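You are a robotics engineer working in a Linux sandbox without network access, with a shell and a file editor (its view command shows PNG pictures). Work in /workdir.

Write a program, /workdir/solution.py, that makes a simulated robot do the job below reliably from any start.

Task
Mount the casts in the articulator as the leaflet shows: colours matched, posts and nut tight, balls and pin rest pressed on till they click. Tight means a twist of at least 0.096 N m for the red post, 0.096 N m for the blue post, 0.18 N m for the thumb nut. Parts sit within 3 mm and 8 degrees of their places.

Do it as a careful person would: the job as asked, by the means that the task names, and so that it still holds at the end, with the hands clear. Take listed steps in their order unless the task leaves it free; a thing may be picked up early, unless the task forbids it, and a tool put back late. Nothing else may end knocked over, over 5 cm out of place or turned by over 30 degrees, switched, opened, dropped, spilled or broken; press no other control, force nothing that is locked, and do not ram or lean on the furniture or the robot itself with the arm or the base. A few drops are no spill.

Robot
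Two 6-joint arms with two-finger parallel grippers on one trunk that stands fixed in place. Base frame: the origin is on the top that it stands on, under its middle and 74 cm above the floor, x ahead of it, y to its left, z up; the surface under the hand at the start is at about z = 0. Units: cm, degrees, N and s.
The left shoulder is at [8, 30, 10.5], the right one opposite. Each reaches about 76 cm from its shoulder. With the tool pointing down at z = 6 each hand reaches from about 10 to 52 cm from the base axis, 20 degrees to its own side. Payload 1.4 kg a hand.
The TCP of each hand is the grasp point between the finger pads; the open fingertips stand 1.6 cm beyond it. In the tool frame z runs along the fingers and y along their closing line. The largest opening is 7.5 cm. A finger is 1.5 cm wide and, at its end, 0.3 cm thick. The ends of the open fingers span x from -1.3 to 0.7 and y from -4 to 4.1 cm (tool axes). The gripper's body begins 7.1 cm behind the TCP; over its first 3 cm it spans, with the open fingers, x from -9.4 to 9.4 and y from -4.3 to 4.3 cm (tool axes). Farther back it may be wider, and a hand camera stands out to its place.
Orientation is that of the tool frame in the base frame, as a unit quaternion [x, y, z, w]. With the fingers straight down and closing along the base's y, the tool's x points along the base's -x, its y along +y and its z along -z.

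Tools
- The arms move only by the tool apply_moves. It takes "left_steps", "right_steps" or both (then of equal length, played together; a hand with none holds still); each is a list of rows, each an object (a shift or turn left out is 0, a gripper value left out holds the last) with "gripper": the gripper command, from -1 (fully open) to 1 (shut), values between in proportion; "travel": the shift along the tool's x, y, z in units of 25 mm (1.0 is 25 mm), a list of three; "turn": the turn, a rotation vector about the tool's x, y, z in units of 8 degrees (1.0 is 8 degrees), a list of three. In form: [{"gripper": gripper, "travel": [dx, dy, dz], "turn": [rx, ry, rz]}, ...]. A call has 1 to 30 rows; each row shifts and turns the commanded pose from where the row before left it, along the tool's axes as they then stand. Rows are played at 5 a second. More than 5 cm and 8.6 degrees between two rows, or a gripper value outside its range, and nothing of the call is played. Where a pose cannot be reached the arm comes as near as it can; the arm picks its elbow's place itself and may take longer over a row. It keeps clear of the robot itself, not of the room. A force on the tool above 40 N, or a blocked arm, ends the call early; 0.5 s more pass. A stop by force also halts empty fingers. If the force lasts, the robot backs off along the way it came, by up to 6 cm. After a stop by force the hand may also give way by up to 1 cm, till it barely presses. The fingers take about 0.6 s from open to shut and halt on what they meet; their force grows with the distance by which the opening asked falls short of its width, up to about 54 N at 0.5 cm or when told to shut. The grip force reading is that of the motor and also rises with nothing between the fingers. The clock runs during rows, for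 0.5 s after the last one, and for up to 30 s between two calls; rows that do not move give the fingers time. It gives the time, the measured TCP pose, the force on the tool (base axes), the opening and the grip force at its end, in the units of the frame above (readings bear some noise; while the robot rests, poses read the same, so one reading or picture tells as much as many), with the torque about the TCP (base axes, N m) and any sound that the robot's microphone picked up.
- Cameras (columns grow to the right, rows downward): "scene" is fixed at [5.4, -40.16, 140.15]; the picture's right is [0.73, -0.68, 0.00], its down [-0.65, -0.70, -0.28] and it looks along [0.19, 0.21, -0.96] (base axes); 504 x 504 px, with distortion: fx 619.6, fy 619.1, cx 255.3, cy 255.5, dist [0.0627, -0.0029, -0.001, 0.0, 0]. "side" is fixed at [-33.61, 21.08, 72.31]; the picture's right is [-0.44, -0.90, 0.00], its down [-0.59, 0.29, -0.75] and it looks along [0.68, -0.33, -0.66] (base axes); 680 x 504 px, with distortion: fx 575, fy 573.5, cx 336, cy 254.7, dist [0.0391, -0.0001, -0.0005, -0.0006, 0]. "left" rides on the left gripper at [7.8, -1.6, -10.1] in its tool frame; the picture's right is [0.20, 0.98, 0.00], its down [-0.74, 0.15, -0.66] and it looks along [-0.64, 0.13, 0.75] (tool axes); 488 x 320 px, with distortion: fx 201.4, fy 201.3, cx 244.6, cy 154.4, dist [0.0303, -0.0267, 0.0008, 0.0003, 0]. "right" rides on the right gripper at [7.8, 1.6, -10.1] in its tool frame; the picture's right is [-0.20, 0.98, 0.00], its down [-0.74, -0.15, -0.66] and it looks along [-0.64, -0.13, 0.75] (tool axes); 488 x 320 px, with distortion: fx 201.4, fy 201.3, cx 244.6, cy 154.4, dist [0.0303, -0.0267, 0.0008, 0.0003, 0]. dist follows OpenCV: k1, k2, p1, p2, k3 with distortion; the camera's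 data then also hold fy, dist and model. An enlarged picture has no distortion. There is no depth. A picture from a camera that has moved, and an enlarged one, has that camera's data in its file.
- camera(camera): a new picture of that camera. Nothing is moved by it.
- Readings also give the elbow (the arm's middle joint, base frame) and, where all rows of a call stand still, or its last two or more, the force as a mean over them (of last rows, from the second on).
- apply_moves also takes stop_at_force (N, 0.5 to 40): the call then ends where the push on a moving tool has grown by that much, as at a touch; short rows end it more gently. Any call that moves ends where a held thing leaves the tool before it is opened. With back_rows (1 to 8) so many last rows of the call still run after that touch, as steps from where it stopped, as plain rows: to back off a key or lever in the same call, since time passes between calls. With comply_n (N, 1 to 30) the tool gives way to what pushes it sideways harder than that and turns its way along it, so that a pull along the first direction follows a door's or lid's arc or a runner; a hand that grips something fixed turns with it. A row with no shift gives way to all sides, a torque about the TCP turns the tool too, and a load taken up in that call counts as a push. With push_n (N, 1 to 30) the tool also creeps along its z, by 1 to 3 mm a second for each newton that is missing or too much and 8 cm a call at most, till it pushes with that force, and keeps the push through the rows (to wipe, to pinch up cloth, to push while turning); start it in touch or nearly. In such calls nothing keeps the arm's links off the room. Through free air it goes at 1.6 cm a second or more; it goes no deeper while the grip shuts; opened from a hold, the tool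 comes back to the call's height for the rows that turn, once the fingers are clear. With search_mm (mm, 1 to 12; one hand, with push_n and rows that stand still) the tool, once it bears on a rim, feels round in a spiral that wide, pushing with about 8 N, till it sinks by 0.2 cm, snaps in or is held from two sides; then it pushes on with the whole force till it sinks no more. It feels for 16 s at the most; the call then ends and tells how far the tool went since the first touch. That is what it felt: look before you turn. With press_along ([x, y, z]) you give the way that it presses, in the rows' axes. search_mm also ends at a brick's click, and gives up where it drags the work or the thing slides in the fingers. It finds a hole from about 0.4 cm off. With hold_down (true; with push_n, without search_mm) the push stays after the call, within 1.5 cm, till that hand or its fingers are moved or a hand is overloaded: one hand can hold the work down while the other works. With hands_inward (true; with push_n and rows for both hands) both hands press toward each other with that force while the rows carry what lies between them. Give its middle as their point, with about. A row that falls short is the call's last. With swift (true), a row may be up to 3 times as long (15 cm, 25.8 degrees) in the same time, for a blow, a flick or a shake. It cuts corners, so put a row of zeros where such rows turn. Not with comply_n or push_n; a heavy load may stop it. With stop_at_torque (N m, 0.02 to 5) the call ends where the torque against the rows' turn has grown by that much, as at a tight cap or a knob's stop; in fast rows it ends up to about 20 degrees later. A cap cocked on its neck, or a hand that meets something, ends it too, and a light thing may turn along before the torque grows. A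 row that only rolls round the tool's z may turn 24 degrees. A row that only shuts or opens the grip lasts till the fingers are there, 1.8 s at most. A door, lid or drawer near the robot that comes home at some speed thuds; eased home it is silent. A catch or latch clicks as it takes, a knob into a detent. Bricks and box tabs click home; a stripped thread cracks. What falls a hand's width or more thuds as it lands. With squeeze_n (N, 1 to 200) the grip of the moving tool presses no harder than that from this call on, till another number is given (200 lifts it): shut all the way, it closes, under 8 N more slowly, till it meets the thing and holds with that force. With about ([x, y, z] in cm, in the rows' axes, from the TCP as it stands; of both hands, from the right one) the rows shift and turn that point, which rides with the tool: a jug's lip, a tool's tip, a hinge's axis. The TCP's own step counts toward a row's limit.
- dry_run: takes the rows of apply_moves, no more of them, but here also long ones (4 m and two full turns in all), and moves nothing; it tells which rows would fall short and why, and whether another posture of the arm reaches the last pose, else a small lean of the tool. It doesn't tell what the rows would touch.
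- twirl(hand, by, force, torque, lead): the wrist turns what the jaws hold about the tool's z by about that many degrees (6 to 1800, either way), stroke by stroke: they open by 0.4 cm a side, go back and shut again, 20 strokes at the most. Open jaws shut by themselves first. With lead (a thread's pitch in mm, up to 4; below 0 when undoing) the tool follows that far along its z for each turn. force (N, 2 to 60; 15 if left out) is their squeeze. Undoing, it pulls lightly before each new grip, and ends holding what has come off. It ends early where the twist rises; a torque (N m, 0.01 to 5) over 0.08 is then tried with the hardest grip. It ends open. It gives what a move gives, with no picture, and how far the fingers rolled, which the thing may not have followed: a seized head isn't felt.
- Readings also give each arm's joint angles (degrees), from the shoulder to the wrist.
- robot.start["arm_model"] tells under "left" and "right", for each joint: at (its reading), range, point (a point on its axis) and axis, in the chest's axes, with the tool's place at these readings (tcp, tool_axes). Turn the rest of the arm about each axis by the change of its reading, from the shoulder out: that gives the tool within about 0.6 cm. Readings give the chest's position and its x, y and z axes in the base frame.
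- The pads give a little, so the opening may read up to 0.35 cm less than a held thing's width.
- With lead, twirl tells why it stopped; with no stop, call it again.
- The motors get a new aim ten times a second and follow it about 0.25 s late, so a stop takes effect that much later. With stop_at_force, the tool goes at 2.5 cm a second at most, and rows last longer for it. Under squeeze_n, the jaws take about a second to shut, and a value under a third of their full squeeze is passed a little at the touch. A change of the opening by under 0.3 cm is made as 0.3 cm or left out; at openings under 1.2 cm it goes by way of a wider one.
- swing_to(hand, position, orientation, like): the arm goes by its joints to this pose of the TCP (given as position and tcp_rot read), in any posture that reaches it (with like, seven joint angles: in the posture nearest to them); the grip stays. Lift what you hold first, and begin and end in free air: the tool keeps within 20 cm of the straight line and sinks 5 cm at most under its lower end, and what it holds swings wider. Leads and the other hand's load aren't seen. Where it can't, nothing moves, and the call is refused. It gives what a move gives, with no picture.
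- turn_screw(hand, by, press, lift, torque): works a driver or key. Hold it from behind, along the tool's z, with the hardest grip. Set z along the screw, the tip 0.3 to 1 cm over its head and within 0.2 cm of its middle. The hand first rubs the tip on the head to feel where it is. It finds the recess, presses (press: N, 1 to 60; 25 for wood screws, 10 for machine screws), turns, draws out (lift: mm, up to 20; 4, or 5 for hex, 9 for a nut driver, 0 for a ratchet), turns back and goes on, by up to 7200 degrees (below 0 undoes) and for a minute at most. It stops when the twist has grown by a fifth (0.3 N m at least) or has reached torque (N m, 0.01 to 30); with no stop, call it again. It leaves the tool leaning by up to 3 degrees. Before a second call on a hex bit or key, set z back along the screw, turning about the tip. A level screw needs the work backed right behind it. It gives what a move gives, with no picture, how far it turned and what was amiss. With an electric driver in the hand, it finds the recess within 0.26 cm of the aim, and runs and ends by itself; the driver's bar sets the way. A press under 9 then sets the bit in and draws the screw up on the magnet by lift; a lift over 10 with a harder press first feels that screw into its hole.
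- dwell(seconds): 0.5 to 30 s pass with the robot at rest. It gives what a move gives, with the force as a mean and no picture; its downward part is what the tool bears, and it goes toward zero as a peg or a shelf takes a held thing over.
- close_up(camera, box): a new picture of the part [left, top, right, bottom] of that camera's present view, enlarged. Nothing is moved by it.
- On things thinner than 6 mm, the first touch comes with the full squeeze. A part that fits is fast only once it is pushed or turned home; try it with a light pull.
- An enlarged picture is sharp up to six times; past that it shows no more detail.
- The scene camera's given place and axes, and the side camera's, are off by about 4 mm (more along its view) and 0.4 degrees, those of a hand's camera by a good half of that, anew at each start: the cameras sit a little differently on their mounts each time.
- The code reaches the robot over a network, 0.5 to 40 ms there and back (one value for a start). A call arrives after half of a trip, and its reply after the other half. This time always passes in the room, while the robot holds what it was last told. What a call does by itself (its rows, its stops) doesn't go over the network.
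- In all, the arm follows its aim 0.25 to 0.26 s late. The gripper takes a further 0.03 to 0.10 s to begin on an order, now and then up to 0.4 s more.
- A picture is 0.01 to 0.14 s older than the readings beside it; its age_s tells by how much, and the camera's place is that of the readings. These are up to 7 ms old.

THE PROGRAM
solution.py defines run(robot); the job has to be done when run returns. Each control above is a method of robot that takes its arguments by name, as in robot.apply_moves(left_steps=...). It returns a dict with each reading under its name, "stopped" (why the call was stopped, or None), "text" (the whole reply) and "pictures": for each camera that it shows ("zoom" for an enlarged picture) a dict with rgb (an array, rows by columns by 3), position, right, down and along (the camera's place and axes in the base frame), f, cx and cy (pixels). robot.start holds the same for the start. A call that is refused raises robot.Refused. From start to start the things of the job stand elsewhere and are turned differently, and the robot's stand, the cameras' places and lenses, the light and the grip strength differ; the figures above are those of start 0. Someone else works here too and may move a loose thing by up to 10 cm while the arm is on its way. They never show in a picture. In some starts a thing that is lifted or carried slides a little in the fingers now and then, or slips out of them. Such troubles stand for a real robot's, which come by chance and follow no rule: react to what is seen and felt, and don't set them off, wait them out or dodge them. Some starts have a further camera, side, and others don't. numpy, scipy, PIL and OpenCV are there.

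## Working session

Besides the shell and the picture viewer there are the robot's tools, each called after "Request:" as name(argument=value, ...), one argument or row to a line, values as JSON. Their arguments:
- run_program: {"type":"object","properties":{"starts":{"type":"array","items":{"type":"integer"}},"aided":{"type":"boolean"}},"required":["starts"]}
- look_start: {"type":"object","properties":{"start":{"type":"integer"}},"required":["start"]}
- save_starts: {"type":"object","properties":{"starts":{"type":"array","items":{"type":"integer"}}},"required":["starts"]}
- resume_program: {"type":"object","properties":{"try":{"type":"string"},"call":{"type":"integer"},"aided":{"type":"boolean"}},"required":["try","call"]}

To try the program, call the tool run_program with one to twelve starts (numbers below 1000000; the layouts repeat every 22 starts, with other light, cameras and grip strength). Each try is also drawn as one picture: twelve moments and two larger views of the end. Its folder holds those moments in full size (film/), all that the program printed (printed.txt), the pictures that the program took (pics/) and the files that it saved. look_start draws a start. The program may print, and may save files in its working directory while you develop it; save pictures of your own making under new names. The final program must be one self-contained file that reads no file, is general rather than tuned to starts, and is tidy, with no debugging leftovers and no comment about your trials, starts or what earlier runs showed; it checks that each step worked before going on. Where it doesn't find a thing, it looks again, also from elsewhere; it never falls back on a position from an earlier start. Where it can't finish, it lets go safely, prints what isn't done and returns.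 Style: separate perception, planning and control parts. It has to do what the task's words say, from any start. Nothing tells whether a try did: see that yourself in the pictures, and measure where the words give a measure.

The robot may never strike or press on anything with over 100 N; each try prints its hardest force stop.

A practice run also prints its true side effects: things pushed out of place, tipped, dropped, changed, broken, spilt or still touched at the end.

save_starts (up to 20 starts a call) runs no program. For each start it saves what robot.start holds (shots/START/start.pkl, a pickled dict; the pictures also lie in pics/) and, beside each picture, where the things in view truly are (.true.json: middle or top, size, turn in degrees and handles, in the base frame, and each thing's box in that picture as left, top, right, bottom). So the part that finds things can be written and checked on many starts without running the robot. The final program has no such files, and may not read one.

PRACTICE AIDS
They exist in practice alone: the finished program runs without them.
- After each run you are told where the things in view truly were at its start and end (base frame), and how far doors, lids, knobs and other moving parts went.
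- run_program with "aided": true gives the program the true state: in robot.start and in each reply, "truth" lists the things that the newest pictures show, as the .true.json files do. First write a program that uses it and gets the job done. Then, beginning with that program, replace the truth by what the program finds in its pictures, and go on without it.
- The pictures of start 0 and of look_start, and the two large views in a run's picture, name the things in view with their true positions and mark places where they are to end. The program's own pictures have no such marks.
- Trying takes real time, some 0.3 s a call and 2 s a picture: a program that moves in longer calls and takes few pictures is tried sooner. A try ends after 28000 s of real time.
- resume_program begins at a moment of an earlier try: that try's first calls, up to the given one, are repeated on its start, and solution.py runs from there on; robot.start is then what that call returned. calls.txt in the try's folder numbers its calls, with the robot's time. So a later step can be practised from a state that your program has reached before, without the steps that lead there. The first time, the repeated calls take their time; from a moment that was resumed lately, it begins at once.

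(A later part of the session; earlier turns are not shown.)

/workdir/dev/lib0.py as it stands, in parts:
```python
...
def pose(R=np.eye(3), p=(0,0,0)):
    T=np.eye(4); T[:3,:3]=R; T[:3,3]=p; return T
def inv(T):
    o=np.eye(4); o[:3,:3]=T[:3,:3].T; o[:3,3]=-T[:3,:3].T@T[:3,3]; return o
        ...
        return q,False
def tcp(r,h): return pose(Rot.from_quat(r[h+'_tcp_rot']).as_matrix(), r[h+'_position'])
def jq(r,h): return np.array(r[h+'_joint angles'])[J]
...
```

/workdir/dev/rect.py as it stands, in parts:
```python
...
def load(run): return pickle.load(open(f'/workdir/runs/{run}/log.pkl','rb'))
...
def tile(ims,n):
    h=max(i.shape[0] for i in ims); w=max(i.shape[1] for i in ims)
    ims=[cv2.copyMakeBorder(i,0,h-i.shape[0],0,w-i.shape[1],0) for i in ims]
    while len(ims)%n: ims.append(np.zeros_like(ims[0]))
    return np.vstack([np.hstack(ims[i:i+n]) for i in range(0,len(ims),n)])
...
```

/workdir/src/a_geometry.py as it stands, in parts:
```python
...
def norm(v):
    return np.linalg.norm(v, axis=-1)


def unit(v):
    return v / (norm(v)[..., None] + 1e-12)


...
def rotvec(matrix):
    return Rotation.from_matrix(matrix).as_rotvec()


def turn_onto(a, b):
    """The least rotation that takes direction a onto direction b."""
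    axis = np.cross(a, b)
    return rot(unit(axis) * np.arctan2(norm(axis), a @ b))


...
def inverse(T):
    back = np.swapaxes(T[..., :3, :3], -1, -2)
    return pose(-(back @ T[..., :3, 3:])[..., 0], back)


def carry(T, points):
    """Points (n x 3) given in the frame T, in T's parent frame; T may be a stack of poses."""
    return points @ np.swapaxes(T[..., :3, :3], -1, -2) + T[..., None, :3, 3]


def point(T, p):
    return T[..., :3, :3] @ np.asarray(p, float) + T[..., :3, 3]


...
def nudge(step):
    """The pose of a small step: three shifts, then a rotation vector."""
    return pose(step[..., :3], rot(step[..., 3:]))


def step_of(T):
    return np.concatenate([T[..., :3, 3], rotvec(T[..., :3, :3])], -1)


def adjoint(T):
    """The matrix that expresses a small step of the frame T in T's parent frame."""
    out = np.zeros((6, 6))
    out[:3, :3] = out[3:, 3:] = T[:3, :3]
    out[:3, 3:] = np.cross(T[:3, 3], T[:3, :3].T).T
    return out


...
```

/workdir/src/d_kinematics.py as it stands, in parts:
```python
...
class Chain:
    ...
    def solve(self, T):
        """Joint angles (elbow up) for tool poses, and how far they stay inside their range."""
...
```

View /workdir/pics/m1.png

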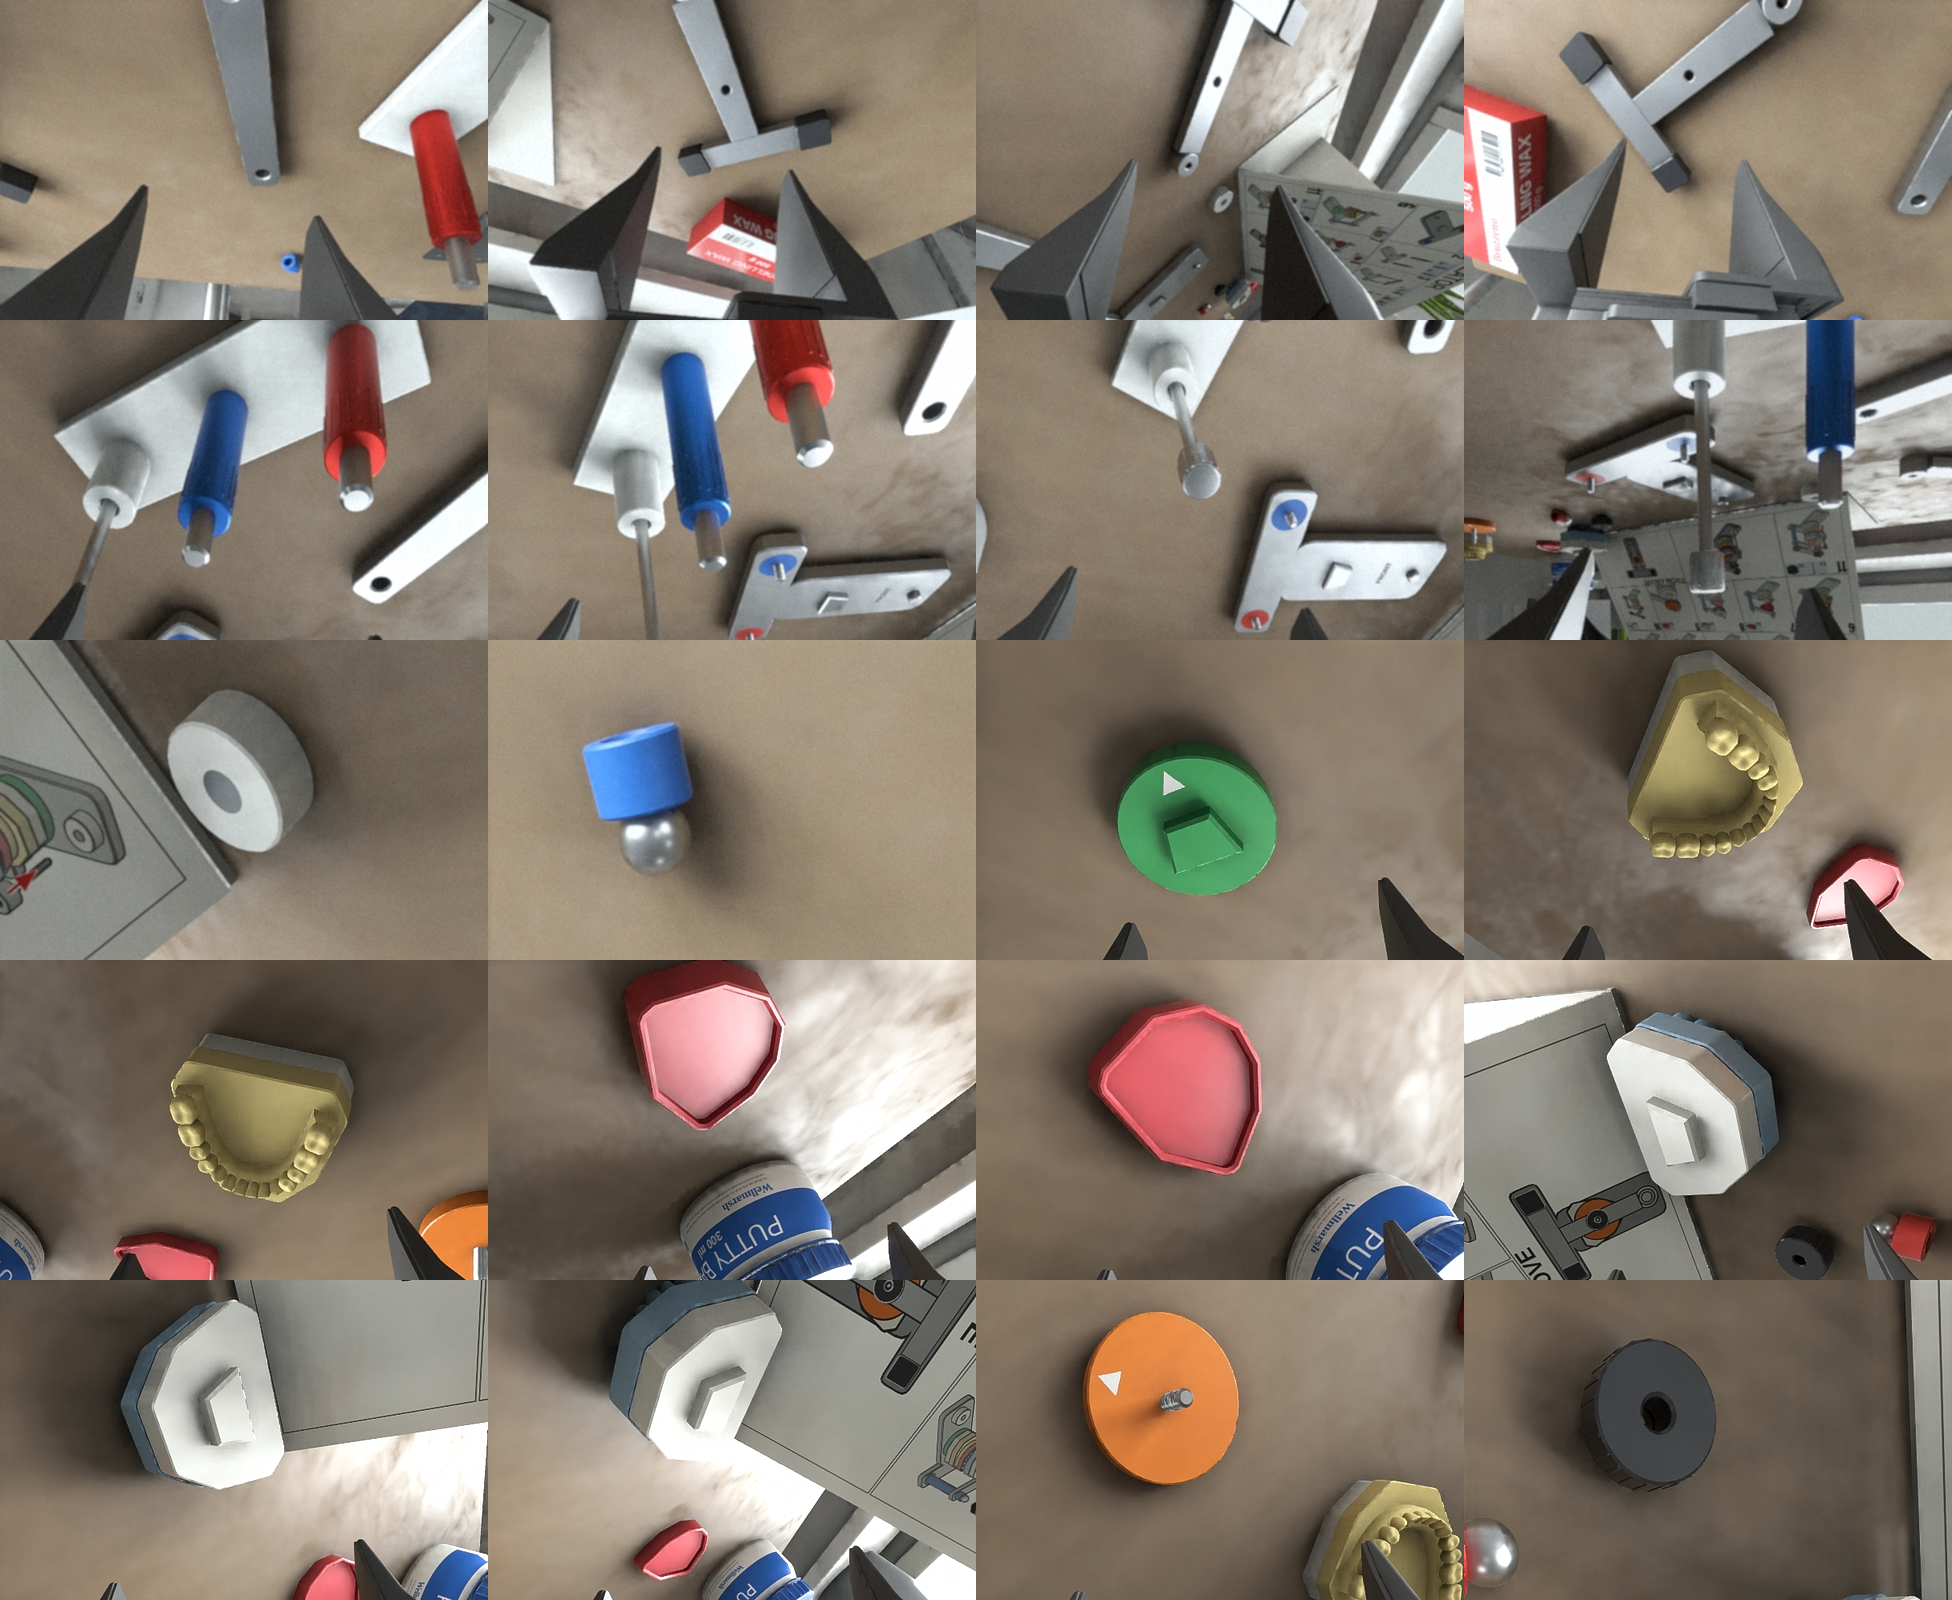

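```bash
cd /workdir/src && cat > b_shapes.py <<'EOF'
# ======================================================================================
# Shapes of the parts
# ======================================================================================

EDGE_SPACING = 0.12
ROUND = 40


def circle(radius, x=0.0, y=0.0):
    a = np.arange(ROUND) * 2 * np.pi / ROUND
    return np.c_[x + radius * np.cos(a), y + radius * np.sin(a)]


def rectangle(x0, x1, y0, y1, radius=0.0):
    if not radius:
        return np.array([(x1, y1), (x0, y1), (x0, y0), (x1, y0)], float)
    centres = rectangle(x0 + radius, x1 - radius, y0 + radius, y1 - radius)
    return np.array([c + radius * np.array([np.cos(a), np.sin(a)])
                     for k, c in enumerate(centres) for a in (k + np.arange(4) / 3) * np.pi / 2])


def mirrored(*right_half):
    """An outline from its right half, listed from the front to the back."""
    return np.array(list(right_half) + [(-x, y) for x, y in right_half[::-1] if x], float)


def inset(outline, by):
    along = unit(np.roll(outline, -1, 0) - outline)
    inward = np.c_[-along[:, 1], along[:, 0]]
    before = np.roll(inward, 1, 0)
    return outline + by * (inward + before) / (1 + (inward * before).sum(1))[:, None]


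def level(outline, z):
    return np.c_[outline, np.full(len(outline), z)]


@dataclass
class Solid:
    """A convex solid through rings of points; one that isn't drawn only hides what is behind it."""
    rings: np.ndarray
    colour: str
    drawn: bool = True

    def __post_init__(self):
        low, high = self.rings[:-1], self.rings[1:]
        self.sides = unit(np.cross(np.roll(low, -1, 1) - high, np.roll(high, -1, 1) - low))
        self.ends = unit(np.array([np.cross(r - r.mean(0), np.roll(r, -1, 0) - r.mean(0)).sum(0) * s
                                   for r, s in ((self.rings[0], -1), (self.rings[-1], 1))]))
        every = 2 if self.rings.shape[1] == ROUND else 1
        self.normals = np.vstack([self.sides[:, ::every].reshape(-1, 3), self.ends])
        on_faces = np.vstack([low[:, ::every].reshape(-1, 3), self.rings[[0, -1], 0]])
        self.offsets = (self.normals * on_faces).sum(1)
        self.corners = self.rings.reshape(-1, 3)
        self.centre = (self.corners.min(0) + self.corners.max(0)) / 2
        self.radius = norm(self.corners - self.centre).max()

    def edges(self):
        """Each edge's two ends and the normals of its two faces."""
        count = self.rings.shape[1]
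        faces = np.concatenate([np.tile(self.ends[0], (1, count, 1)), self.sides, np.tile(self.ends[1], (1, count, 1))])
        around = self.rings, np.roll(self.rings, -1, 1), faces[:-1], faces[1:]
        upward = self.rings[:-1], self.rings[1:], np.roll(self.sides, 1, 1), self.sides
        return [np.vstack([a.reshape(-1, 3), b.reshape(-1, 3)]) for a, b in zip(around, upward)]

    def contains(self, points):
        return (points @ self.normals.T - self.offsets).max(1) < 0

    def blocks(self, eye, points):
        """Which of the points this solid hides from the eye."""
        rays = points - eye
        near = np.flatnonzero(norm(np.cross(unit(rays), self.centre - eye)) < self.radius)
        speed = rays[near] @ self.normals.T
        reached = (self.offsets - self.normals @ eye) / np.where(np.abs(speed) < 1e-9, 1e-9, speed)
        enter = np.where(speed < 0, reached, 0).max(1, initial=0)
        leave = np.where(speed < 0, 1, reached).min(1, initial=1)
        out = np.zeros(len(points), bool)
        out[near] = enter < leave
        return out


def prism(outline, z0, z1, colour, top=0.0, bottom=0.0, drawn=True):
    """An upright prism; top and bottom are the sizes of its chamfers."""
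    rings = [level(inset(outline, bottom), z0)] if bottom else []
    rings += [level(outline, z0 + bottom), level(outline, z1 - top)]
    rings += [level(inset(outline, top), z1)] if top else []
    return Solid(np.array(rings), colour, drawn)


@dataclass
class Mark:
    """A flat mark or the mouth of a hole, on a face that looks up (1) or down (-1)."""
    outline: np.ndarray
    z: float
    colour: str
    facing: int = 1


def along_edges(a, b):
    """Evenly spaced points on edges: their edge, place, direction and share of its length."""
    counts = np.maximum(np.round(norm(b - a) / EDGE_SPACING), 1).astype(int)
    edge = np.repeat(np.arange(len(a)), counts)
    fraction = (np.concatenate([np.arange(n) for n in counts]) + 0.5) / counts[edge]
    return edge, a[edge] + fraction[:, None] * (b - a)[edge], unit(b - a)[edge], (norm(b - a) / counts)[edge]


class Shape:
    """What a thing looks like: convex solids, flat marks and at most one ball (centre, radius)."""

    def __init__(self, solids, marks=(), ball=None):
        self.solids, self.marks, self.ball = list(solids), list(marks), ball
        rows = [self._solid_edges(s) for s in self.solids if s.drawn] + [self._mark_edges(m) for m in self.marks]
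        self.points, self.tangents, self.first, self.second, self.lengths, self.sharp, self.hollow = (
            np.concatenate(column) for column in zip(*rows))
        if ball:
            centre, radius = ball
            rings = [level(circle(radius * np.cos(a)), centre[2] + radius * np.sin(a)) for a in np.linspace(-1.3, 1.3, 7)]
            self.solids.append(Solid(np.array(rings), "grey", drawn=False))
        self.corners = np.vstack([s.corners for s in self.solids])
        self.centre = (self.corners.min(0) + self.corners.max(0)) / 2
        self.radius = norm(self.corners - self.centre).max()

    def _solid_edges(self, solid):
        a, b, first, second = solid.edges()
        edge, points, tangents, lengths = along_edges(a, b)
        first, second = first[edge], second[edge]
        sharp = (first * second).sum(1) < np.cos(33 * DEG)

        def buried(offset):
            return np.any([s.contains(points + 0.015 * offset) for s in self.solids if s.drawn and s is not solid]
                          + [np.zeros(len(points), bool)], 0)

        off_first, off_second = buried(first - second / 2), buried(second - first / 2)
        hollow = buried(first + second)
        keep = np.where(hollow, off_first ^ off_second, ~(off_first | off_second))
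        first, second = (np.where((hollow & off)[:, None], -n, n) for off, n in ((off_first, first), (off_second, second)))
        return [v[keep] for v in (points, tangents, first, second, lengths, sharp, hollow)]

    @staticmethod
    def _mark_edges(mark):
        ring = level(mark.outline, mark.z)
        _, points, tangents, lengths = along_edges(ring, np.roll(ring, -1, 0))
        normals, yes = np.tile(mark.facing * Z, (len(points), 1)), np.ones(len(points), bool)
        return points, tangents, normals, normals, lengths, yes, ~yes

    def outline(self, eye):
        """The edge points that face an eye: place, direction, length, a way off the surface, rim or not."""
        sight = unit(eye - self.points)
        a, b = (sight * self.first).sum(1), (sight * self.second).sum(1)
        rim = ((a > 0) != (b > 0)) & ~self.hollow
        use = rim | (self.sharp & (np.minimum(a, b) > 0.08))
        rows = [self.points[use], self.tangents[use], self.lengths[use], unit(self.first + self.second)[use], rim[use]]
        if self.ball:
            centre, radius = self.ball
            back = radius ** 2 / norm(eye - centre)
            frame = turn_onto(Z, unit(eye - centre))
            ring = level(circle(np.sqrt(radius ** 2 - back ** 2)), back) @ frame.T
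            extra = [centre + ring, unit(np.cross(frame[:, 2], ring)), np.full(ROUND, 2 * np.pi * radius / ROUND),
                     unit(ring), np.ones(ROUND, bool)]
            rows = [np.concatenate(pair) for pair in zip(rows, extra)]
        return rows
EOF
cd ../dev && cat > dims.py <<'EOF'
D=dict(
 base=dict(h=1.2,ch=.1,bw=7.4,by0=4.0,by1=7.4,br=.7,tw=3.2,ty0=-8.9,ty1=4.5,tr=1.1,sx=5.5,sy=5.7,sr=.3,sh=2.7,sc=.06,disc=1.3,py=-6.8,pr=.5,ph=1.9,pc=.12,kb=1.3,kf=.85,ky1=1.0,ky0=-.85,kh=.6,kc=.15),
 beam=dict(l=6.8,w=1.1,r=.45,h=1.0,ch=.06,hx=5.5,hr=.55),
 post=dict(r=.9,h=6.8,ch=.05,pr=.42,top=8.8,pc=.12),
 ball=dict(r=.9,h=1.4,ch=.08,br=.65,bz=1.95,hr=.55),
 rest=dict(r=1.5,h=1.2,ch=.05,dr=.5),
 nut=dict(r=1.4,h=1.6,ch=.05,hr=.42),
 green=dict(r=2.8,h=1.0,ch=.05,kb=1.3,kf=.85,ky1=1.0,ky0=-.85,kh=.6,kc=.15,tw=.4,ty1=-1.75,ty0=-2.45),
 orange=dict(r=2.8,h=1.0,ch=.05,sr=.3,sh=3.0,sc=.06,tw=.4,ty1=-1.75,ty0=-2.45),
 lower=dict(x0=1.35,y0=-3.3,x1=2.8,y1=-1.6,x2=3.35,y2=1.4,x3=2.65,y3=2.4,h1=1.1,h2=2.2,ch=.08,i=.1),
 upper=dict(x0=1.35,y0=-3.3,x1=2.8,y1=-1.6,x2=3.35,y2=1.4,x3=2.65,y3=2.4,h0=1.5,h1=2.6,h2=3.7,ch=.08,i=.1,kb=1.3,kf=.85,ky1=1.0,ky0=-.85,kh=.6,kc=.15),
 wax=dict(y0=-2.9,x1=1.55,y1=-2.55,x2=2.8,y2=-1.3,x3=3.3,y3=1.15,x4=2.95,y4=1.5,y5=2.35,h=1.05,rim=.25),
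 arm=dict(w=1.2,y0=-5.7,y1=4.5,h=1.0,z0=0.,by0=4.5,by1=6.9,bx=4.2,cx0=4.2,cx1=6.8,cy0=4.4,cy1=7.0,chh=1.6,cr=.2,ry=-6.8,rr=1.1,rh=1.6,hr=.42,rhr=.4),
 pin=dict(r=.25,hr=.7,hz=9.9,top=11.6,ch=.08),
 board=dict(l=7.5,w=2.4,h=.8,tx=5.1,tr=1.1,th=4.2,hr=.45),
)
def key(d,z,c): return prism(mirrored((d['kf'],d['ky0']),(d['kb'],d['ky1'])),z,z+d['kh'],c,top=d['kc'])
def tri(d): return Mark(mirrored((0,d['ty0']),(d['tw'],d['ty1'])),d['h'],'white')
def cast(d): return mirrored(*[(d[f'x{i}'],d[f'y{i}']) for i in range(4)])
def make(n,d=None,colour='red'):
    d=d or D[n]
    if n=='base':
        return Shape([prism(rectangle(-d['bw'],d['bw'],d['by0'],d['by1'],d['br']),0,d['h'],'grey',d['ch']),
          prism(rectangle(-d['tw'],d['tw'],d['ty0'],d['ty1'],d['tr']),0,d['h'],'grey',d['ch']),key(d,d['h'],'grey'),
          prism(circle(d['pr'],0,d['py']),d['h'],d['ph'],'grey',d['pc'])]+[prism(circle(d['sr'],s*d['sx'],d['sy']),d['h'],d['sh'],'grey',d['sc']) for s in(-1,1)],
          [Mark(circle(d['disc'],s*d['sx'],d['sy']),d['h'],c) for s,c in((-1,'red'),(1,'blue'))])
    if n=='beam': return Shape([prism(rectangle(-d['l'],d['l'],-d['w'],d['w'],d['r']),0,d['h'],'grey',d['ch'])],[Mark(circle(d['hr'],s*d['hx']),d['h'],'black') for s in(-1,1)])
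    if n=='post': return Shape([prism(circle(d['r']),0,d['h'],colour,d['ch']),prism(circle(d['pr']),d['h'],d['top'],'grey',d['pc'])])
    if n=='ball': return Shape([prism(circle(d['r']),0,d['h'],colour,d['ch'],d['ch'])],[Mark(circle(d['hr']),0,colour,-1)],(np.array([0,0,d['bz']]),d['br']))
    if n=='rest': return Shape([prism(circle(d['r']),0,d['h'],'white',d['ch'])],[Mark(circle(d['dr']),d['h'],'grey')])
    if n=='nut': return Shape([prism(circle(d['r']),0,d['h'],'black',d['ch'])],[Mark(circle(d['hr']),d['h'],'black')])
    if n=='green': return Shape([prism(circle(d['r']),0,d['h'],'green',d['ch']),key(d,d['h'],'green')],[tri(d)])
    if n=='orange': return Shape([prism(circle(d['r']),0,d['h'],'orange',d['ch']),prism(circle(d['sr']),d['h'],d['sh'],'grey',d['sc'])],[tri(d)])
    if n=='lower':
        return Shape([prism(inset(cast(d),d['i']),0,d['h1'],'white'),prism(cast(d),d['h1'],d['h2'],'yellow',d['ch']),prism(TEETH,d['h2']-.01,3.75,'yellow',drawn=False)])
    if n=='upper':
        return Shape([prism(TEETH,-.05,d['h0']+.01,'slate',drawn=False),prism(cast(d),d['h0'],d['h1'],'slate'),prism(inset(cast(d),d['i']),d['h1'],d['h2'],'white',d['ch']),key(d,d['h2'],'white')])
    if n=='wax':
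        o=mirrored((0,d['y0']),*[(d[f'x{i}'],d[f'y{i}']) for i in range(1,5)],(0,d['y5']))
        return Shape([prism(o,0,d['h'],'pink')],[Mark(inset(o,d['rim']),d['h'],'pink')])
    if n=='arm':
        return Shape([prism(rectangle(-d['w'],d['w'],d['y0'],d['by0']),d['z0'],d['h'],'grey'),prism(rectangle(-d['cx0'],d['cx0'],d['by0'],d['by1']),d['z0'],d.get('bh',d['h']),'grey'),
           prism(circle(d['rr'],0,d['ry']),0,d['rh'],'grey')]+[prism(rectangle(*sorted((s*d['cx0'],s*d['cx1'])),d['cy0'],d['cy1'],d['cr']),0,d['chh'],'black') for s in(-1,1)],
           [Mark(circle(d['hr']),d['h'],'black'),Mark(circle(d['rhr'],0,d['ry']),d['rh'],'black')])
    if n=='pin': return Shape([prism(circle(d['r']),0,d['hz'],'grey'),prism(circle(d['hr']),d['hz'],d['top'],'grey',d['ch'])])
    if n=='board': return Shape([prism(rectangle(-d['l'],d['l'],-d['w'],d['w']),0,d['h'],'white'),prism(circle(d['tr'],d['tx']),d['h'],d['th'],'white')],[Mark(circle(d['hr'],d['tx']),d['th'],'grey')])
TEETH=mirrored((.8,-2.4),(2.0,-1.5),(2.7,-.2),(3.1,1.3),(2.8,1.8))
NAMES={'articulator base':'base','cross beam':'beam','green mounting plate':'green','lower cast':'lower','wax bite':'wax','upper cast':'upper','orange mounting plate':'orange','upper arm':'arm','incisal pin':'pin','red post':'post','blue post':'post','red hinge ball':'ball','blue hinge ball':'ball','pin rest':'rest','thumb nut':'nut','parts board':'board'}
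def truth_pose(t,shape):
    R=rot(t['yaw']*DEG*Z)
    if t['tilt']>45: R=R@rot(90*DEG*Y)
    return pose(np.array(t['centre'])-R@shape.centre,R)
EOF
cat > ../src/c_vision.py <<'EOF'
# ======================================================================================
# Perception: fitting shapes to pictures
# ======================================================================================


class Picture:
    """A picture without distortion, and the pose that the robot gives for its camera."""

    def __init__(self, data):
        self.rgb = np.ascontiguousarray(data["rgb"], np.float32)
        self.size = np.array(self.rgb.shape[1::-1])
        self.focal, self.centre = data["f"], np.array([data["cx"], data["cy"]]) - 0.5
        self.read_pose = camera_pose(data)
        self._gradients = {}

    def project(self, points):
        return self.focal * points[..., :2] / np.maximum(points[..., 2:], 0.5) + self.centre

    def inside(self, pixels, border=3):
        return ((pixels > border) & (pixels < self.size - 1 - border)).all(-1)

    def gradients(self, blur):
        """The colour gradients along columns and rows, and the brightness, at one blur."""
        if blur not in self._gradients:
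            soft = cv2.GaussianBlur(self.rgb, (0, 0), blur)
            slopes = [cv2.Sobel(soft, cv2.CV_32F, dx, 1 - dx, scale=1 / 8) for dx in (1, 0)]
            self._gradients[blur] = *slopes, cv2.GaussianBlur(self.rgb.mean(2), (0, 0), 2 * blur) + 25
        return self._gradients[blur]


def camera_pose(data):
    return pose(data["position"], rot(rotvec(np.array([data["right"], data["down"], data["along"]]).T)))


def sample(image, pixels):
    grid = np.ascontiguousarray(pixels, np.float32).reshape(pixels.shape[0], -1, 2)
    return cv2.remap(image, grid, None, cv2.INTER_LINEAR, borderMode=cv2.BORDER_REPLICATE).reshape(
        pixels.shape[:-1] + image.shape[2:])


@dataclass
class Outline:
    """The edge points of a shape that a picture should show."""
    points: np.ndarray
    pixels: np.ndarray
    normals: np.ndarray
    weights: np.ndarray
    rim: np.ndarray


def visible_outline(picture, shape, T, others=()):
    """The outline of a shape at pose T in the camera's frame; others (shape, pose) may hide it."""
    eye = inverse(T)[:3, 3]
    points, tangents, lengths, outward, rim = shape.outline(eye)
    placed = carry(T, points)
    pixels = picture.project(placed)
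    shown = np.flatnonzero(picture.inside(pixels) & (placed[:, 2] > 2))
    for other, P in [(shape, T), *others]:
        probes = carry(inverse(P) @ T, points[shown] + 0.04 * outward[shown])
        its_eye, free = inverse(P)[:3, 3], np.ones(len(shown), bool)
        if (norm(np.cross(unit(probes - its_eye), other.centre - its_eye)) < other.radius).any():
            for solid in other.solids:
                free &= ~solid.blocks(its_eye, probes)
        shown = shown[free]
    along = (picture.project(placed[shown] + 0.01 * tangents[shown] @ T[:3, :3].T) - pixels[shown]) / 0.01
    normals = unit(along)[:, ::-1] * (1, -1)
    return Outline(points[shown], pixels[shown], normals, lengths[shown] * norm(along), rim[shown])


def edge_candidates(picture, outline, reach, blur, count=4):
    """The strongest edges near each outline point: their offsets along its normal, and strengths."""
    gx, gy, brightness = picture.gradients(blur)
    step = max(0.5, blur / 2)
    offsets = np.arange(-np.ceil(reach / step) - 1, np.ceil(reach / step) + 2) * step
    n = outline.normals[:, None]
    t = n[..., ::-1] * (1, -1)
    places = outline.pixels[:, None] + offsets[:, None] * n
    dx, dy = (sum(sample(g, places + s * t) for s in (-1.5, 0, 1.5)) / 3 for g in (gx, gy))
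    across, along = (norm(dx * v[..., :1] + dy * v[..., 1:]) for v in (n, t))
    left, middle, right = across[:, :-2], across[:, 1:-1], across[:, 2:]
    peak = (middle > left) & (middle >= right) & picture.inside(places[:, 1:-1], 1)
    contrast = np.maximum(across - 1.5 * along, 0)[:, 1:-1] * blur / sample(brightness, places[:, 1:-1])
    strength = np.where(peak, contrast ** 2 / (contrast ** 2 + 0.04 ** 2), 0)
    exact = offsets[1:-1] + step * np.clip((right - left) / (2 * (2 * middle - left - right) + 1e-9), -0.5, 0.5)
    best = np.argsort(-strength * np.exp(-0.5 * (exact / reach) ** 2), 1)[:, :count]
    return np.take_along_axis(exact, best, 1), np.take_along_axis(strength, best, 1)


def edge_terms(picture, outline, candidates, T, spread):
    """For pose T: each point's way to its edge, how that changes with a step of T, and its trust."""
    offsets, strengths = candidates
    placed = carry(T, outline.points)
    misses = offsets - ((picture.project(placed) - outline.pixels) * outline.normals).sum(1)[:, None]
    likely = strengths * np.exp(-0.5 * (misses / spread) ** 2)
    total = likely.sum(1)
    n = outline.normals
    pull = picture.focal / placed[:, 2:] * np.c_[n, -(n * placed[:, :2]).sum(1) / placed[:, 2]] @ T[:3, :3]
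    return (likely * misses).sum(1) / (total + 1e-9), np.c_[pull, np.cross(outline.points, pull)], total / (total + 0.25)


def best_shift(picture, outlines, spread):
    """The shift in the picture that lays outlines best on its edges; spread is its covariance."""
    pixels, normals, weights = (np.concatenate([getattr(o, k) for o in outlines]) for k in ("pixels", "normals", "weights"))
    gx, gy, brightness = picture.gradients(1.5)
    doubled = np.stack([(gx * gx - gy * gy).sum(2), 2 * (gx * gy).sum(2)], -1)
    doubled /= (norm(doubled) + (0.03 * brightness) ** 2)[..., None]
    reach = int(np.clip(3.5 * np.sqrt(spread.diagonal().max()), 4, 160))
    field_ = cv2.GaussianBlur(doubled.astype(np.float32), (0, 0), np.clip(reach / 25, 1, 3))
    stamp = np.zeros_like(field_)
    columns, rows = np.round(pixels).astype(int).T
    np.add.at(stamp, (rows, columns), weights[:, None] * np.c_[normals[:, 0] ** 2 - normals[:, 1] ** 2, 2 * normals.prod(1)])
    score = cv2.matchTemplate(cv2.copyMakeBorder(field_, *[reach] * 4, cv2.BORDER_CONSTANT), stamp, cv2.TM_CCORR)
    shifts = np.stack(np.meshgrid(*[np.arange(-reach, reach + 1.0)] * 2), -1)
    unlikely = (shifts @ np.linalg.inv(spread + 4 * np.eye(2)) * shifts).sum(-1)
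    return shifts.reshape(-1, 2)[(score / score.max() - 0.02 * unlikely).argmax()]


@dataclass
class Fit:
    """A shape's pose in the camera's frame, and what the picture alone says about a step from it."""
    pose: np.ndarray
    information: np.ndarray
    gradient: np.ndarray
    match: float
    length: float


def fit_shapes(picture, shapes, poses, covariance, others=(), search=True):
    """Fit shapes whose expected poses in the camera's frame have this joint covariance."""
    count = len(shapes)
    steps = np.zeros((count, 6))

    def placed():
        return [T @ nudge(s) for T, s in zip(poses, steps)]

    def outlines():
        now = list(zip(shapes, placed()))
        return [visible_outline(picture, *now[k], now[:k] + now[k + 1:] + list(others)) for k in range(count)]

    def settle(information, gradient):
        pulled = gradient + information @ steps.ravel()
        steps[:] = (covariance @ np.linalg.solve(np.eye(6 * count) + information @ covariance, pulled)).reshape(-1, 6)

    def evidence(seen, found, spread):
        information, gradient, terms = np.zeros((6 * count, 6 * count)), np.zeros(6 * count), []
        for k, (outline, candidates, T) in enumerate(zip(seen, found, placed())):
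            terms.append(None)
            if candidates is not None:
                miss, slope, trust = terms[k] = edge_terms(picture, outline, candidates, T, spread)
                weighted = slope.T * trust * outline.weights / (25 * spread ** 2)
                information[6 * k:6 * k + 6, 6 * k:6 * k + 6] = weighted @ slope
                gradient[6 * k:6 * k + 6] = weighted @ miss
        return information, gradient, terms

    seen = outlines()
    scale = picture.focal / np.mean([point(T, s.centre)[2] for s, T in zip(shapes, poses)])
    lead = int(np.argmax([o.weights.sum() for o in seen]))
    if search and len(seen[lead].points) > 5:
        middle = Outline(np.tile(seen[lead].points.mean(0), (2, 1)), np.zeros((2, 2)), np.eye(2), np.ones(2), None)
        slope = np.zeros((2, 6 * count))
        slope[:, 6 * lead:6 * lead + 6] = edge_terms(picture, middle, (np.zeros((2, 1)),) * 2, poses[lead], 1)[1]
        shift = best_shift(picture, [seen[lead]], slope @ covariance @ slope.T)
        settle(slope.T @ slope, slope.T @ shift)
    fine = float(np.clip(0.025 * scale, 0.7, 1.2))
    for spread in (np.array([0.16, 0.09, 0.05, 0]) * scale).clip(fine):
        seen = outlines()
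        blur = 1.0 if spread < 3.5 else 1.5
        found = [edge_candidates(picture, o, 3 * spread, blur) if len(o.points) else None for o in seen]
        for _ in range(5):
            settle(*evidence(seen, found, spread)[:2])
    information, gradient, terms = evidence(seen, found, fine)
    fits = []
    for k, (outline, T) in enumerate(zip(seen, placed())):
        weights = outline.weights * np.where(outline.rim, 1, 0.5)
        match = float(terms[k][2] @ weights / weights.sum() / 0.8) if terms[k] else 0.0
        block = np.s_[6 * k:6 * k + 6]
        fits.append(Fit(T, information[block, block], gradient[block], match, outline.weights.sum() / scale))
    return fits
EOF
cat > env.py <<'EOF'
import pickle,time,sys
for f in ('a_geometry','b_shapes','c_vision','d_kinematics','e_room'): exec(compile(open(f'/workdir/src/{f}.py').read(),f'/workdir/src/{f}.py','exec'))
exec(open('/workdir/dev/dims.py').read())
from rect import load,tile,out
from lib0 import tcp,jq
np.set_printoptions(precision=3,suppress=True,linewidth=200)
def finger(side,w,g=.15):
    rings=[]
    for z,left,th in((-4.7,-9.4,2.4),(1.6,-1.0,.3)):
        y=sorted((side*(w/2-g),side*(w/2+th+g))); rings.append(level(rectangle(left-g,.55+g,*y),z+(g if z>0 else 0)))
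    return Solid(np.array(rings),'black',False)
def hand(w,g=.3): return Shape([finger(1,w,g),finger(-1,w,g),prism(rectangle(-9.4,1,-6.5,6.5),-8,-4.5,'black')])
def draw(pic,items,others=(),up=2):
    im=cv2.resize(pic.rgb[:,:,::-1].astype(np.uint8),None,fx=up,fy=up,interpolation=cv2.INTER_CUBIC)
    for k,(s,T) in enumerate(items):
        o=visible_outline(pic,s,T,items[:k]+items[k+1:]+list(others))
        for p,r in zip(o.pixels,o.rim):
            cv2.circle(im,tuple(np.round(((p+.5)*up-.5)*16).astype(int)),10,(0,255,0) if r else (0,255,255),-1,cv2.LINE_AA,4)
    return im
EOF
cat > t3.py <<'EOF'
exec(open('env.py').read())
SH={n:make(n) for n in D}
obs=[]
for run in ('008_start1','008_start23'):
  for e in load(run):
    if e['tag'] not in NAMES: continue
    n=NAMES[e['tag']]; t=[t for t in e['truth'] if t['name']==e['tag']]
    if not t: continue
    pic=Picture(e['pic']); W=truth_pose(t[0],SH[n]); T=inverse(pic.read_pose)@W
    A=adjoint(inverse(T)); cov=A@np.diag([.6]*3+[3*DEG]*3)**2@A.T
    H=[(hand(7.5),inverse(pic.read_pose)@tcp(e['read'],e['cam']))]
    t0=time.time(); f=fit_shapes(pic,[SH[n]],[T],cov,H)[0]
    s=step_of(W@inverse(f.pose)@inverse(pic.read_pose))
    print(run[9:],e['cam'],n,round(f.match,2),round(f.length),(s[3:]/DEG).round(1),round(time.time()-t0,2),end=' | ')
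    obs.append((n,pic,f.pose,H,W,e['cam'],run,e['read']))
ims=[draw(p,[(SH[n],T)],H,1) for n,p,T,H,*_ in obs[:58:3]]
out(tile(ims,4))
EOF
python3 t3.py
```

```text
1 left base 0.63 140 [ 1.7 -4.9 -2.4] 0.08 | 1 left base 0.65 144 [ 2.8 -4.6 -1.6] 0.07 | 1 left base 0.72 134 [ 2.5 -2.7 -2.9] 0.07 | 1 left base 0.63 139 [ 3.9 -3.  -1.7] 0.07 | 1 left base 0.69 158 [ 2.5 -3.8 -2.4] 0.07 | 1 left base 0.75 68 [ 4.8 -3.4 -1.1] 0.06 | 1 left base 0.68 107 [ 3.3 -3.5 -0.8] 0.07 | 1 left base 0.62 143 [ 2.5 -2.7 -3.3] 0.08 | 1 left beam 0.86 40 [ 1.9  1.3 -4.1] 0.06 | 1 left beam 0.56 67 [ 4.1 -1.3 -0.3] 0.07 | 1 left beam 0.74 67 [ 3.7 -0.1 -2. ] 0.06 | 1 left arm 0.75 71 [ 2.4  0.  -4.1] 0.06 | 1 left arm 0.62 61 [ 1.9 -2.9 -1. ] 0.07 | 1 left arm 0.66 51 [ 1.3  1.8 -4.5] 0.07 | 1 left arm 0.61 43 [ 3.2  1.9 -2.2] 0.06 | 1 left post 0.82 27 [ 3.2 -3.4 -0.7] 0.07 | 1 left post 0.84 28 [ 2.6 -4.3  0.1] 0.06 | 1 left post 0.86 27 [ 3.1 -3.6 -0.2] 0.07 | 1 left post 0.76 24 [ 1.4 -4.6 -1.4] 0.06 | 1 left post 0.77 26 [ 3.5 -2.3 -1.4] 0.07 | 1 left pin 0.45 23 [-1.2 -0.9  1.8] 0.06 | 1 left pin 0.4 29 [-1.7 -2.4 -0.7] 0.06 | 1 left pin 0.58 17 [ 0.5 -0.7  0.4] 0.07 | 1 left ball 0.71 13 [-2.   2.8 -3.6] 0.07 | 1 left ball 0.68 14 [ 0.3 -0.  -3.2] 0.06 | 1 left ball 0.7 12 [ 3.3  1.8 -3.4] 0.07 | 1 left rest 0.88 22 [ 4.2 -1.4 -1. ] 0.07 | 1 left rest 0.85 21 [ 3.8 -2.7 -1.4] 0.07 | 1 left rest 0.87 20 [ 4.2 -2.1 -0.9] 0.07 | 1 right base 0.32 114 [ 3.5  3.6 -1.7] 0.07 | 1 right base 0.29 144 [3.5 5.9 0.7] 0.08 | 1 right base 0.22 159 [ 3.8  3.1 -1.2] 0.08 | 1 right base 0.74 149 [ 2.4 -0.8 -4.9] 0.08 | 1 right base 0.29 141 [ 1.   2.3 -2.1] 0.07 | 1 right base 0.58 189 [ 2.1  0.9 -4.2] 0.09 | 1 right base 0.24 133 [1.6 2.1 0.5] 0.08 | 1 right base 0.29 81 [ 1.9 -0.5  3.7] 0.06 | 1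 right green 0.46 60 [ 6.2  0.2 -2.1] 0.07 | 1 right green 0.48 62 [ 5.4  3.9 -4.2] 0.07 | 1 right green 0.72 59 [ 3.9  0.1 -4.3] 0.07 | 1 right green 0.72 60 [ 3.3  1.1 -3.8] 0.07 | 1 right lower 0.58 50 [ 1.9 -3.2 -5.2] 0.06 | 1 right lower 0.62 37 [ 3.3 -2.6 -4.8] 0.06 | 1 right lower 0.64 34 [ 2.6 -2.3 -4.6] 0.06 | 1 right lower 0.67 45 [-1.4 -5.2 -4.6] 0.06 | 1 right lower 0.67 48 [-0.8 -4.4 -4.4] 0.06 | 1 right wax 0.6 38 [ 0.9 -3.6 -2.5] 0.06 | 1 right wax 0.64 41 [ 0.1  0.1 -3.4] 0.06 | 1 right wax 0.49 44 [ 1.7 -2.  -2.4] 0.06 | 1 right wax 0.71 38 [ 4.7 -1.5 -2.8] 0.06 | 1 right upper 0.37 84 [ 4.8  1.8 -4.6] 0.07 | 1 right upper 0.28 91 [-1.  -1.3 -1.4] 0.07 | 1 right upper 0.41 69 [ 2.8 -4.8 -3.3] 0.07 | 1 right upper 0.29 83 [ 2.7  2.3 -1.2] 0.07 | 1 right upper 0.48 74 [ 3.7 -6.5 -4.4] 0.07 | 1 right orange 0.79 47 [ 0.7 -1.  -4.6] 0.06 | 1 right orange 0.81 41 [ 2.2 -1.6 -3.9] 0.06 | 1 right orange 0.8 46 [-0.2 -2.5 -0.2] 0.07 | 1 right orange 0.84 44 [-2.1 -2.4 -4.8] 0.06 | 1 right nut 0.75 24 [ 2.3 -2.2 -2.4] 0.07 | 1 right nut 0.71 19 [ 5.3 -3.5 -0.7] 0.06 | 1 right nut 0.75 24 [ 3.1 -0.4 -1.3] 0.06 | 1 right ball 0.78 18 [ 3.   0.4 -4.6] 0.07 | 1 right ball 0.73 17 [1.7 1.3 0.4] 0.06 | 23 left base 0.63 142 [ 3.4 -3.2 -2.8] 0.09 | 23 left base 0.66 144 [ 3.2 -3.5 -1.9] 0.07 | 23 left base 0.68 137 [ 2.6 -2.3 -2.5] 0.07 | 23 left base 0.61 146 [ 4.1 -3.  -1.6] 0.07 | 23 left base 0.55 152 [ 2.7 -3.  -1.9] 0.07 | 23 left base 0.72 69 [ 5.1 -2.6 -1.1] 0.06 | 23 left base 0.64 118 [ 3.1 -3.3 -0.6] 0.07 | 23 left base 0.59 150 [ 2.6 -2.6 -3.1] 0.07 | 23 left beam 0.79 41 [ 1.9  1.3 -3.7] 0.05 | 23 left beam 0.63 69 [ 4.2 -1.7  0.1] 0.06 | 23 left beam 0.8 73 [ 3.2 -0.4 -2. ] 0.06 | 23 left arm 0.64 74 [ 3.5  0.5 -3.1] 0.05 | 23 left arm 0.69 61 [ 3.8 -2.2 -0.4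] 0.06 | 23 left arm 0.69 84 [ 2.2 -0.9 -3.2] 0.06 | 23 left arm 0.68 85 [ 1.6  1.7 -1.9] 0.06 | 23 left post 0.78 27 [ 3.3 -3.5 -0.3] 0.06 | 23 left post 0.77 27 [ 2.5 -4.3  0.8] 0.06 | 23 left post 0.81 26 [ 3.  -3.6  0.2] 0.06 | 23 left post 0.76 25 [ 1.8 -4.1 -0.3] 0.06 | 23 left post 0.74 26 [ 3.6 -2.2 -2.3] 0.06 | 23 left pin 0.27 22 [-0.2  4.  -2. ] 0.05 | 23 left pin 0.39 29 [ 0.  -2.3  0. ] 0.05 | 23 left pin 0.46 17 [ 1.  -0.7 -0.1] 0.05 | 23 left ball 0.68 13 [-2.2  2.7 -3.1] 0.06 | 23 left ball 0.68 14 [ 0.7  0.8 -3.1] 0.06 | 23 left ball 0.68 12 [ 2.3  2.  -1.7] 0.06 | 23 left rest 0.93 21 [ 4.1 -1.2 -1.4] 0.06 | 23 left rest 0.87 20 [ 3.6 -3.  -0.1] 0.06 | 23 left rest 0.87 20 [ 4.3 -0.9 -0.6] 0.06 | 23 right base 0.41 112 [ 3.9  4.3 -2.6] 0.06 | 23 right base 0.23 145 [1.2 3.  1. ] 0.08 | 23 right base 0.45 155 [ 4.9 -0.5 -2.8] 0.08 | 23 right base 0.63 153 [ 0.9 -0.4 -4.9] 0.08 | 23 right base 0.35 140 [ 0.8  3.1 -2.4] 0.07 | 23 right base 0.6 190 [ 2.4  1.  -3.9] 0.08 | 23 right base 0.28 135 [2.4 6.  0.1] 0.07 | 23 right base 0.32 83 [ 2.3 -1.   4. ] 0.06 | 23 right green 0.44 61 [ 6.2  0.1 -2.4] 0.07 | 23 right green 0.48 63 [ 5.5  3.9 -4.1] 0.07 | 23 right green 0.72 60 [ 3.9 -0.7 -4. ] 0.07 | 23 right green 0.72 60 [ 3.5  0.4 -3.4] 0.07 | 23 right lower 0.58 51 [ 0.7 -3.3 -4.9] 0.06 | 23 right lower 0.61 38 [ 1.7 -3.7 -5.4] 0.06 | 23 right lower 0.64 36 [ 1.7 -2.3 -4.5] 0.06 | 23 right lower 0.67 45 [-1.5 -5.3 -4.4] 0.06 | 23 right lower 0.67 48 [-1.8 -4.6 -4.6] 0.06 | 23 right wax 0.73 39 [ 4.1 -5.  -3.6] 0.06 | 23 right wax 0.6 41 [ 0.1 -2.2 -3.4] 0.06 | 23 right wax 0.58 43 [ 5.  -2.6 -3.7] 0.06 | 23 right wax 0.72 39 [ 4.1 -3.5 -2.9] 0.06 | 23 right upper 0.33 83 [ 2.5  2.2 -3.2] 0.07 | 23 right upper 0.3 93 [-0.9 -1.2 -0.8] 0.07 | 23 right upper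 0.47 69 [ 3.6 -5.2 -3.7] 0.07 | 23 right upper 0.52 73 [ 6.2 -2.5 -3.3] 0.07 | 23 right upper 0.54 74 [ 3.9 -5.7 -4.5] 0.07 | 23 right orange 0.79 47 [-0.2 -2.3 -4.5] 0.06 | 23 right orange 0.81 42 [ 2.2 -2.1 -3.8] 0.06 | 23 right orange 0.82 47 [ 0.5 -2.8 -0.2] 0.07 | 23 right orange 0.84 44 [-2.  -2.6 -4.8] 0.07 | 23 right nut 0.79 24 [ 1.7 -2.3 -2.3] 0.07 | 23 right nut 0.74 19 [ 5.3 -2.7  0.1] 0.07 | 23 right nut 0.76 25 [ 3.9 -0.5 -2.2] 0.07 | 23 right ball 0.78 18 [ 3.3  0.3 -4.1] 0.06 | 23 right ball 0.74 18 [1.7 0.6 0.6] 0.06 | 
```

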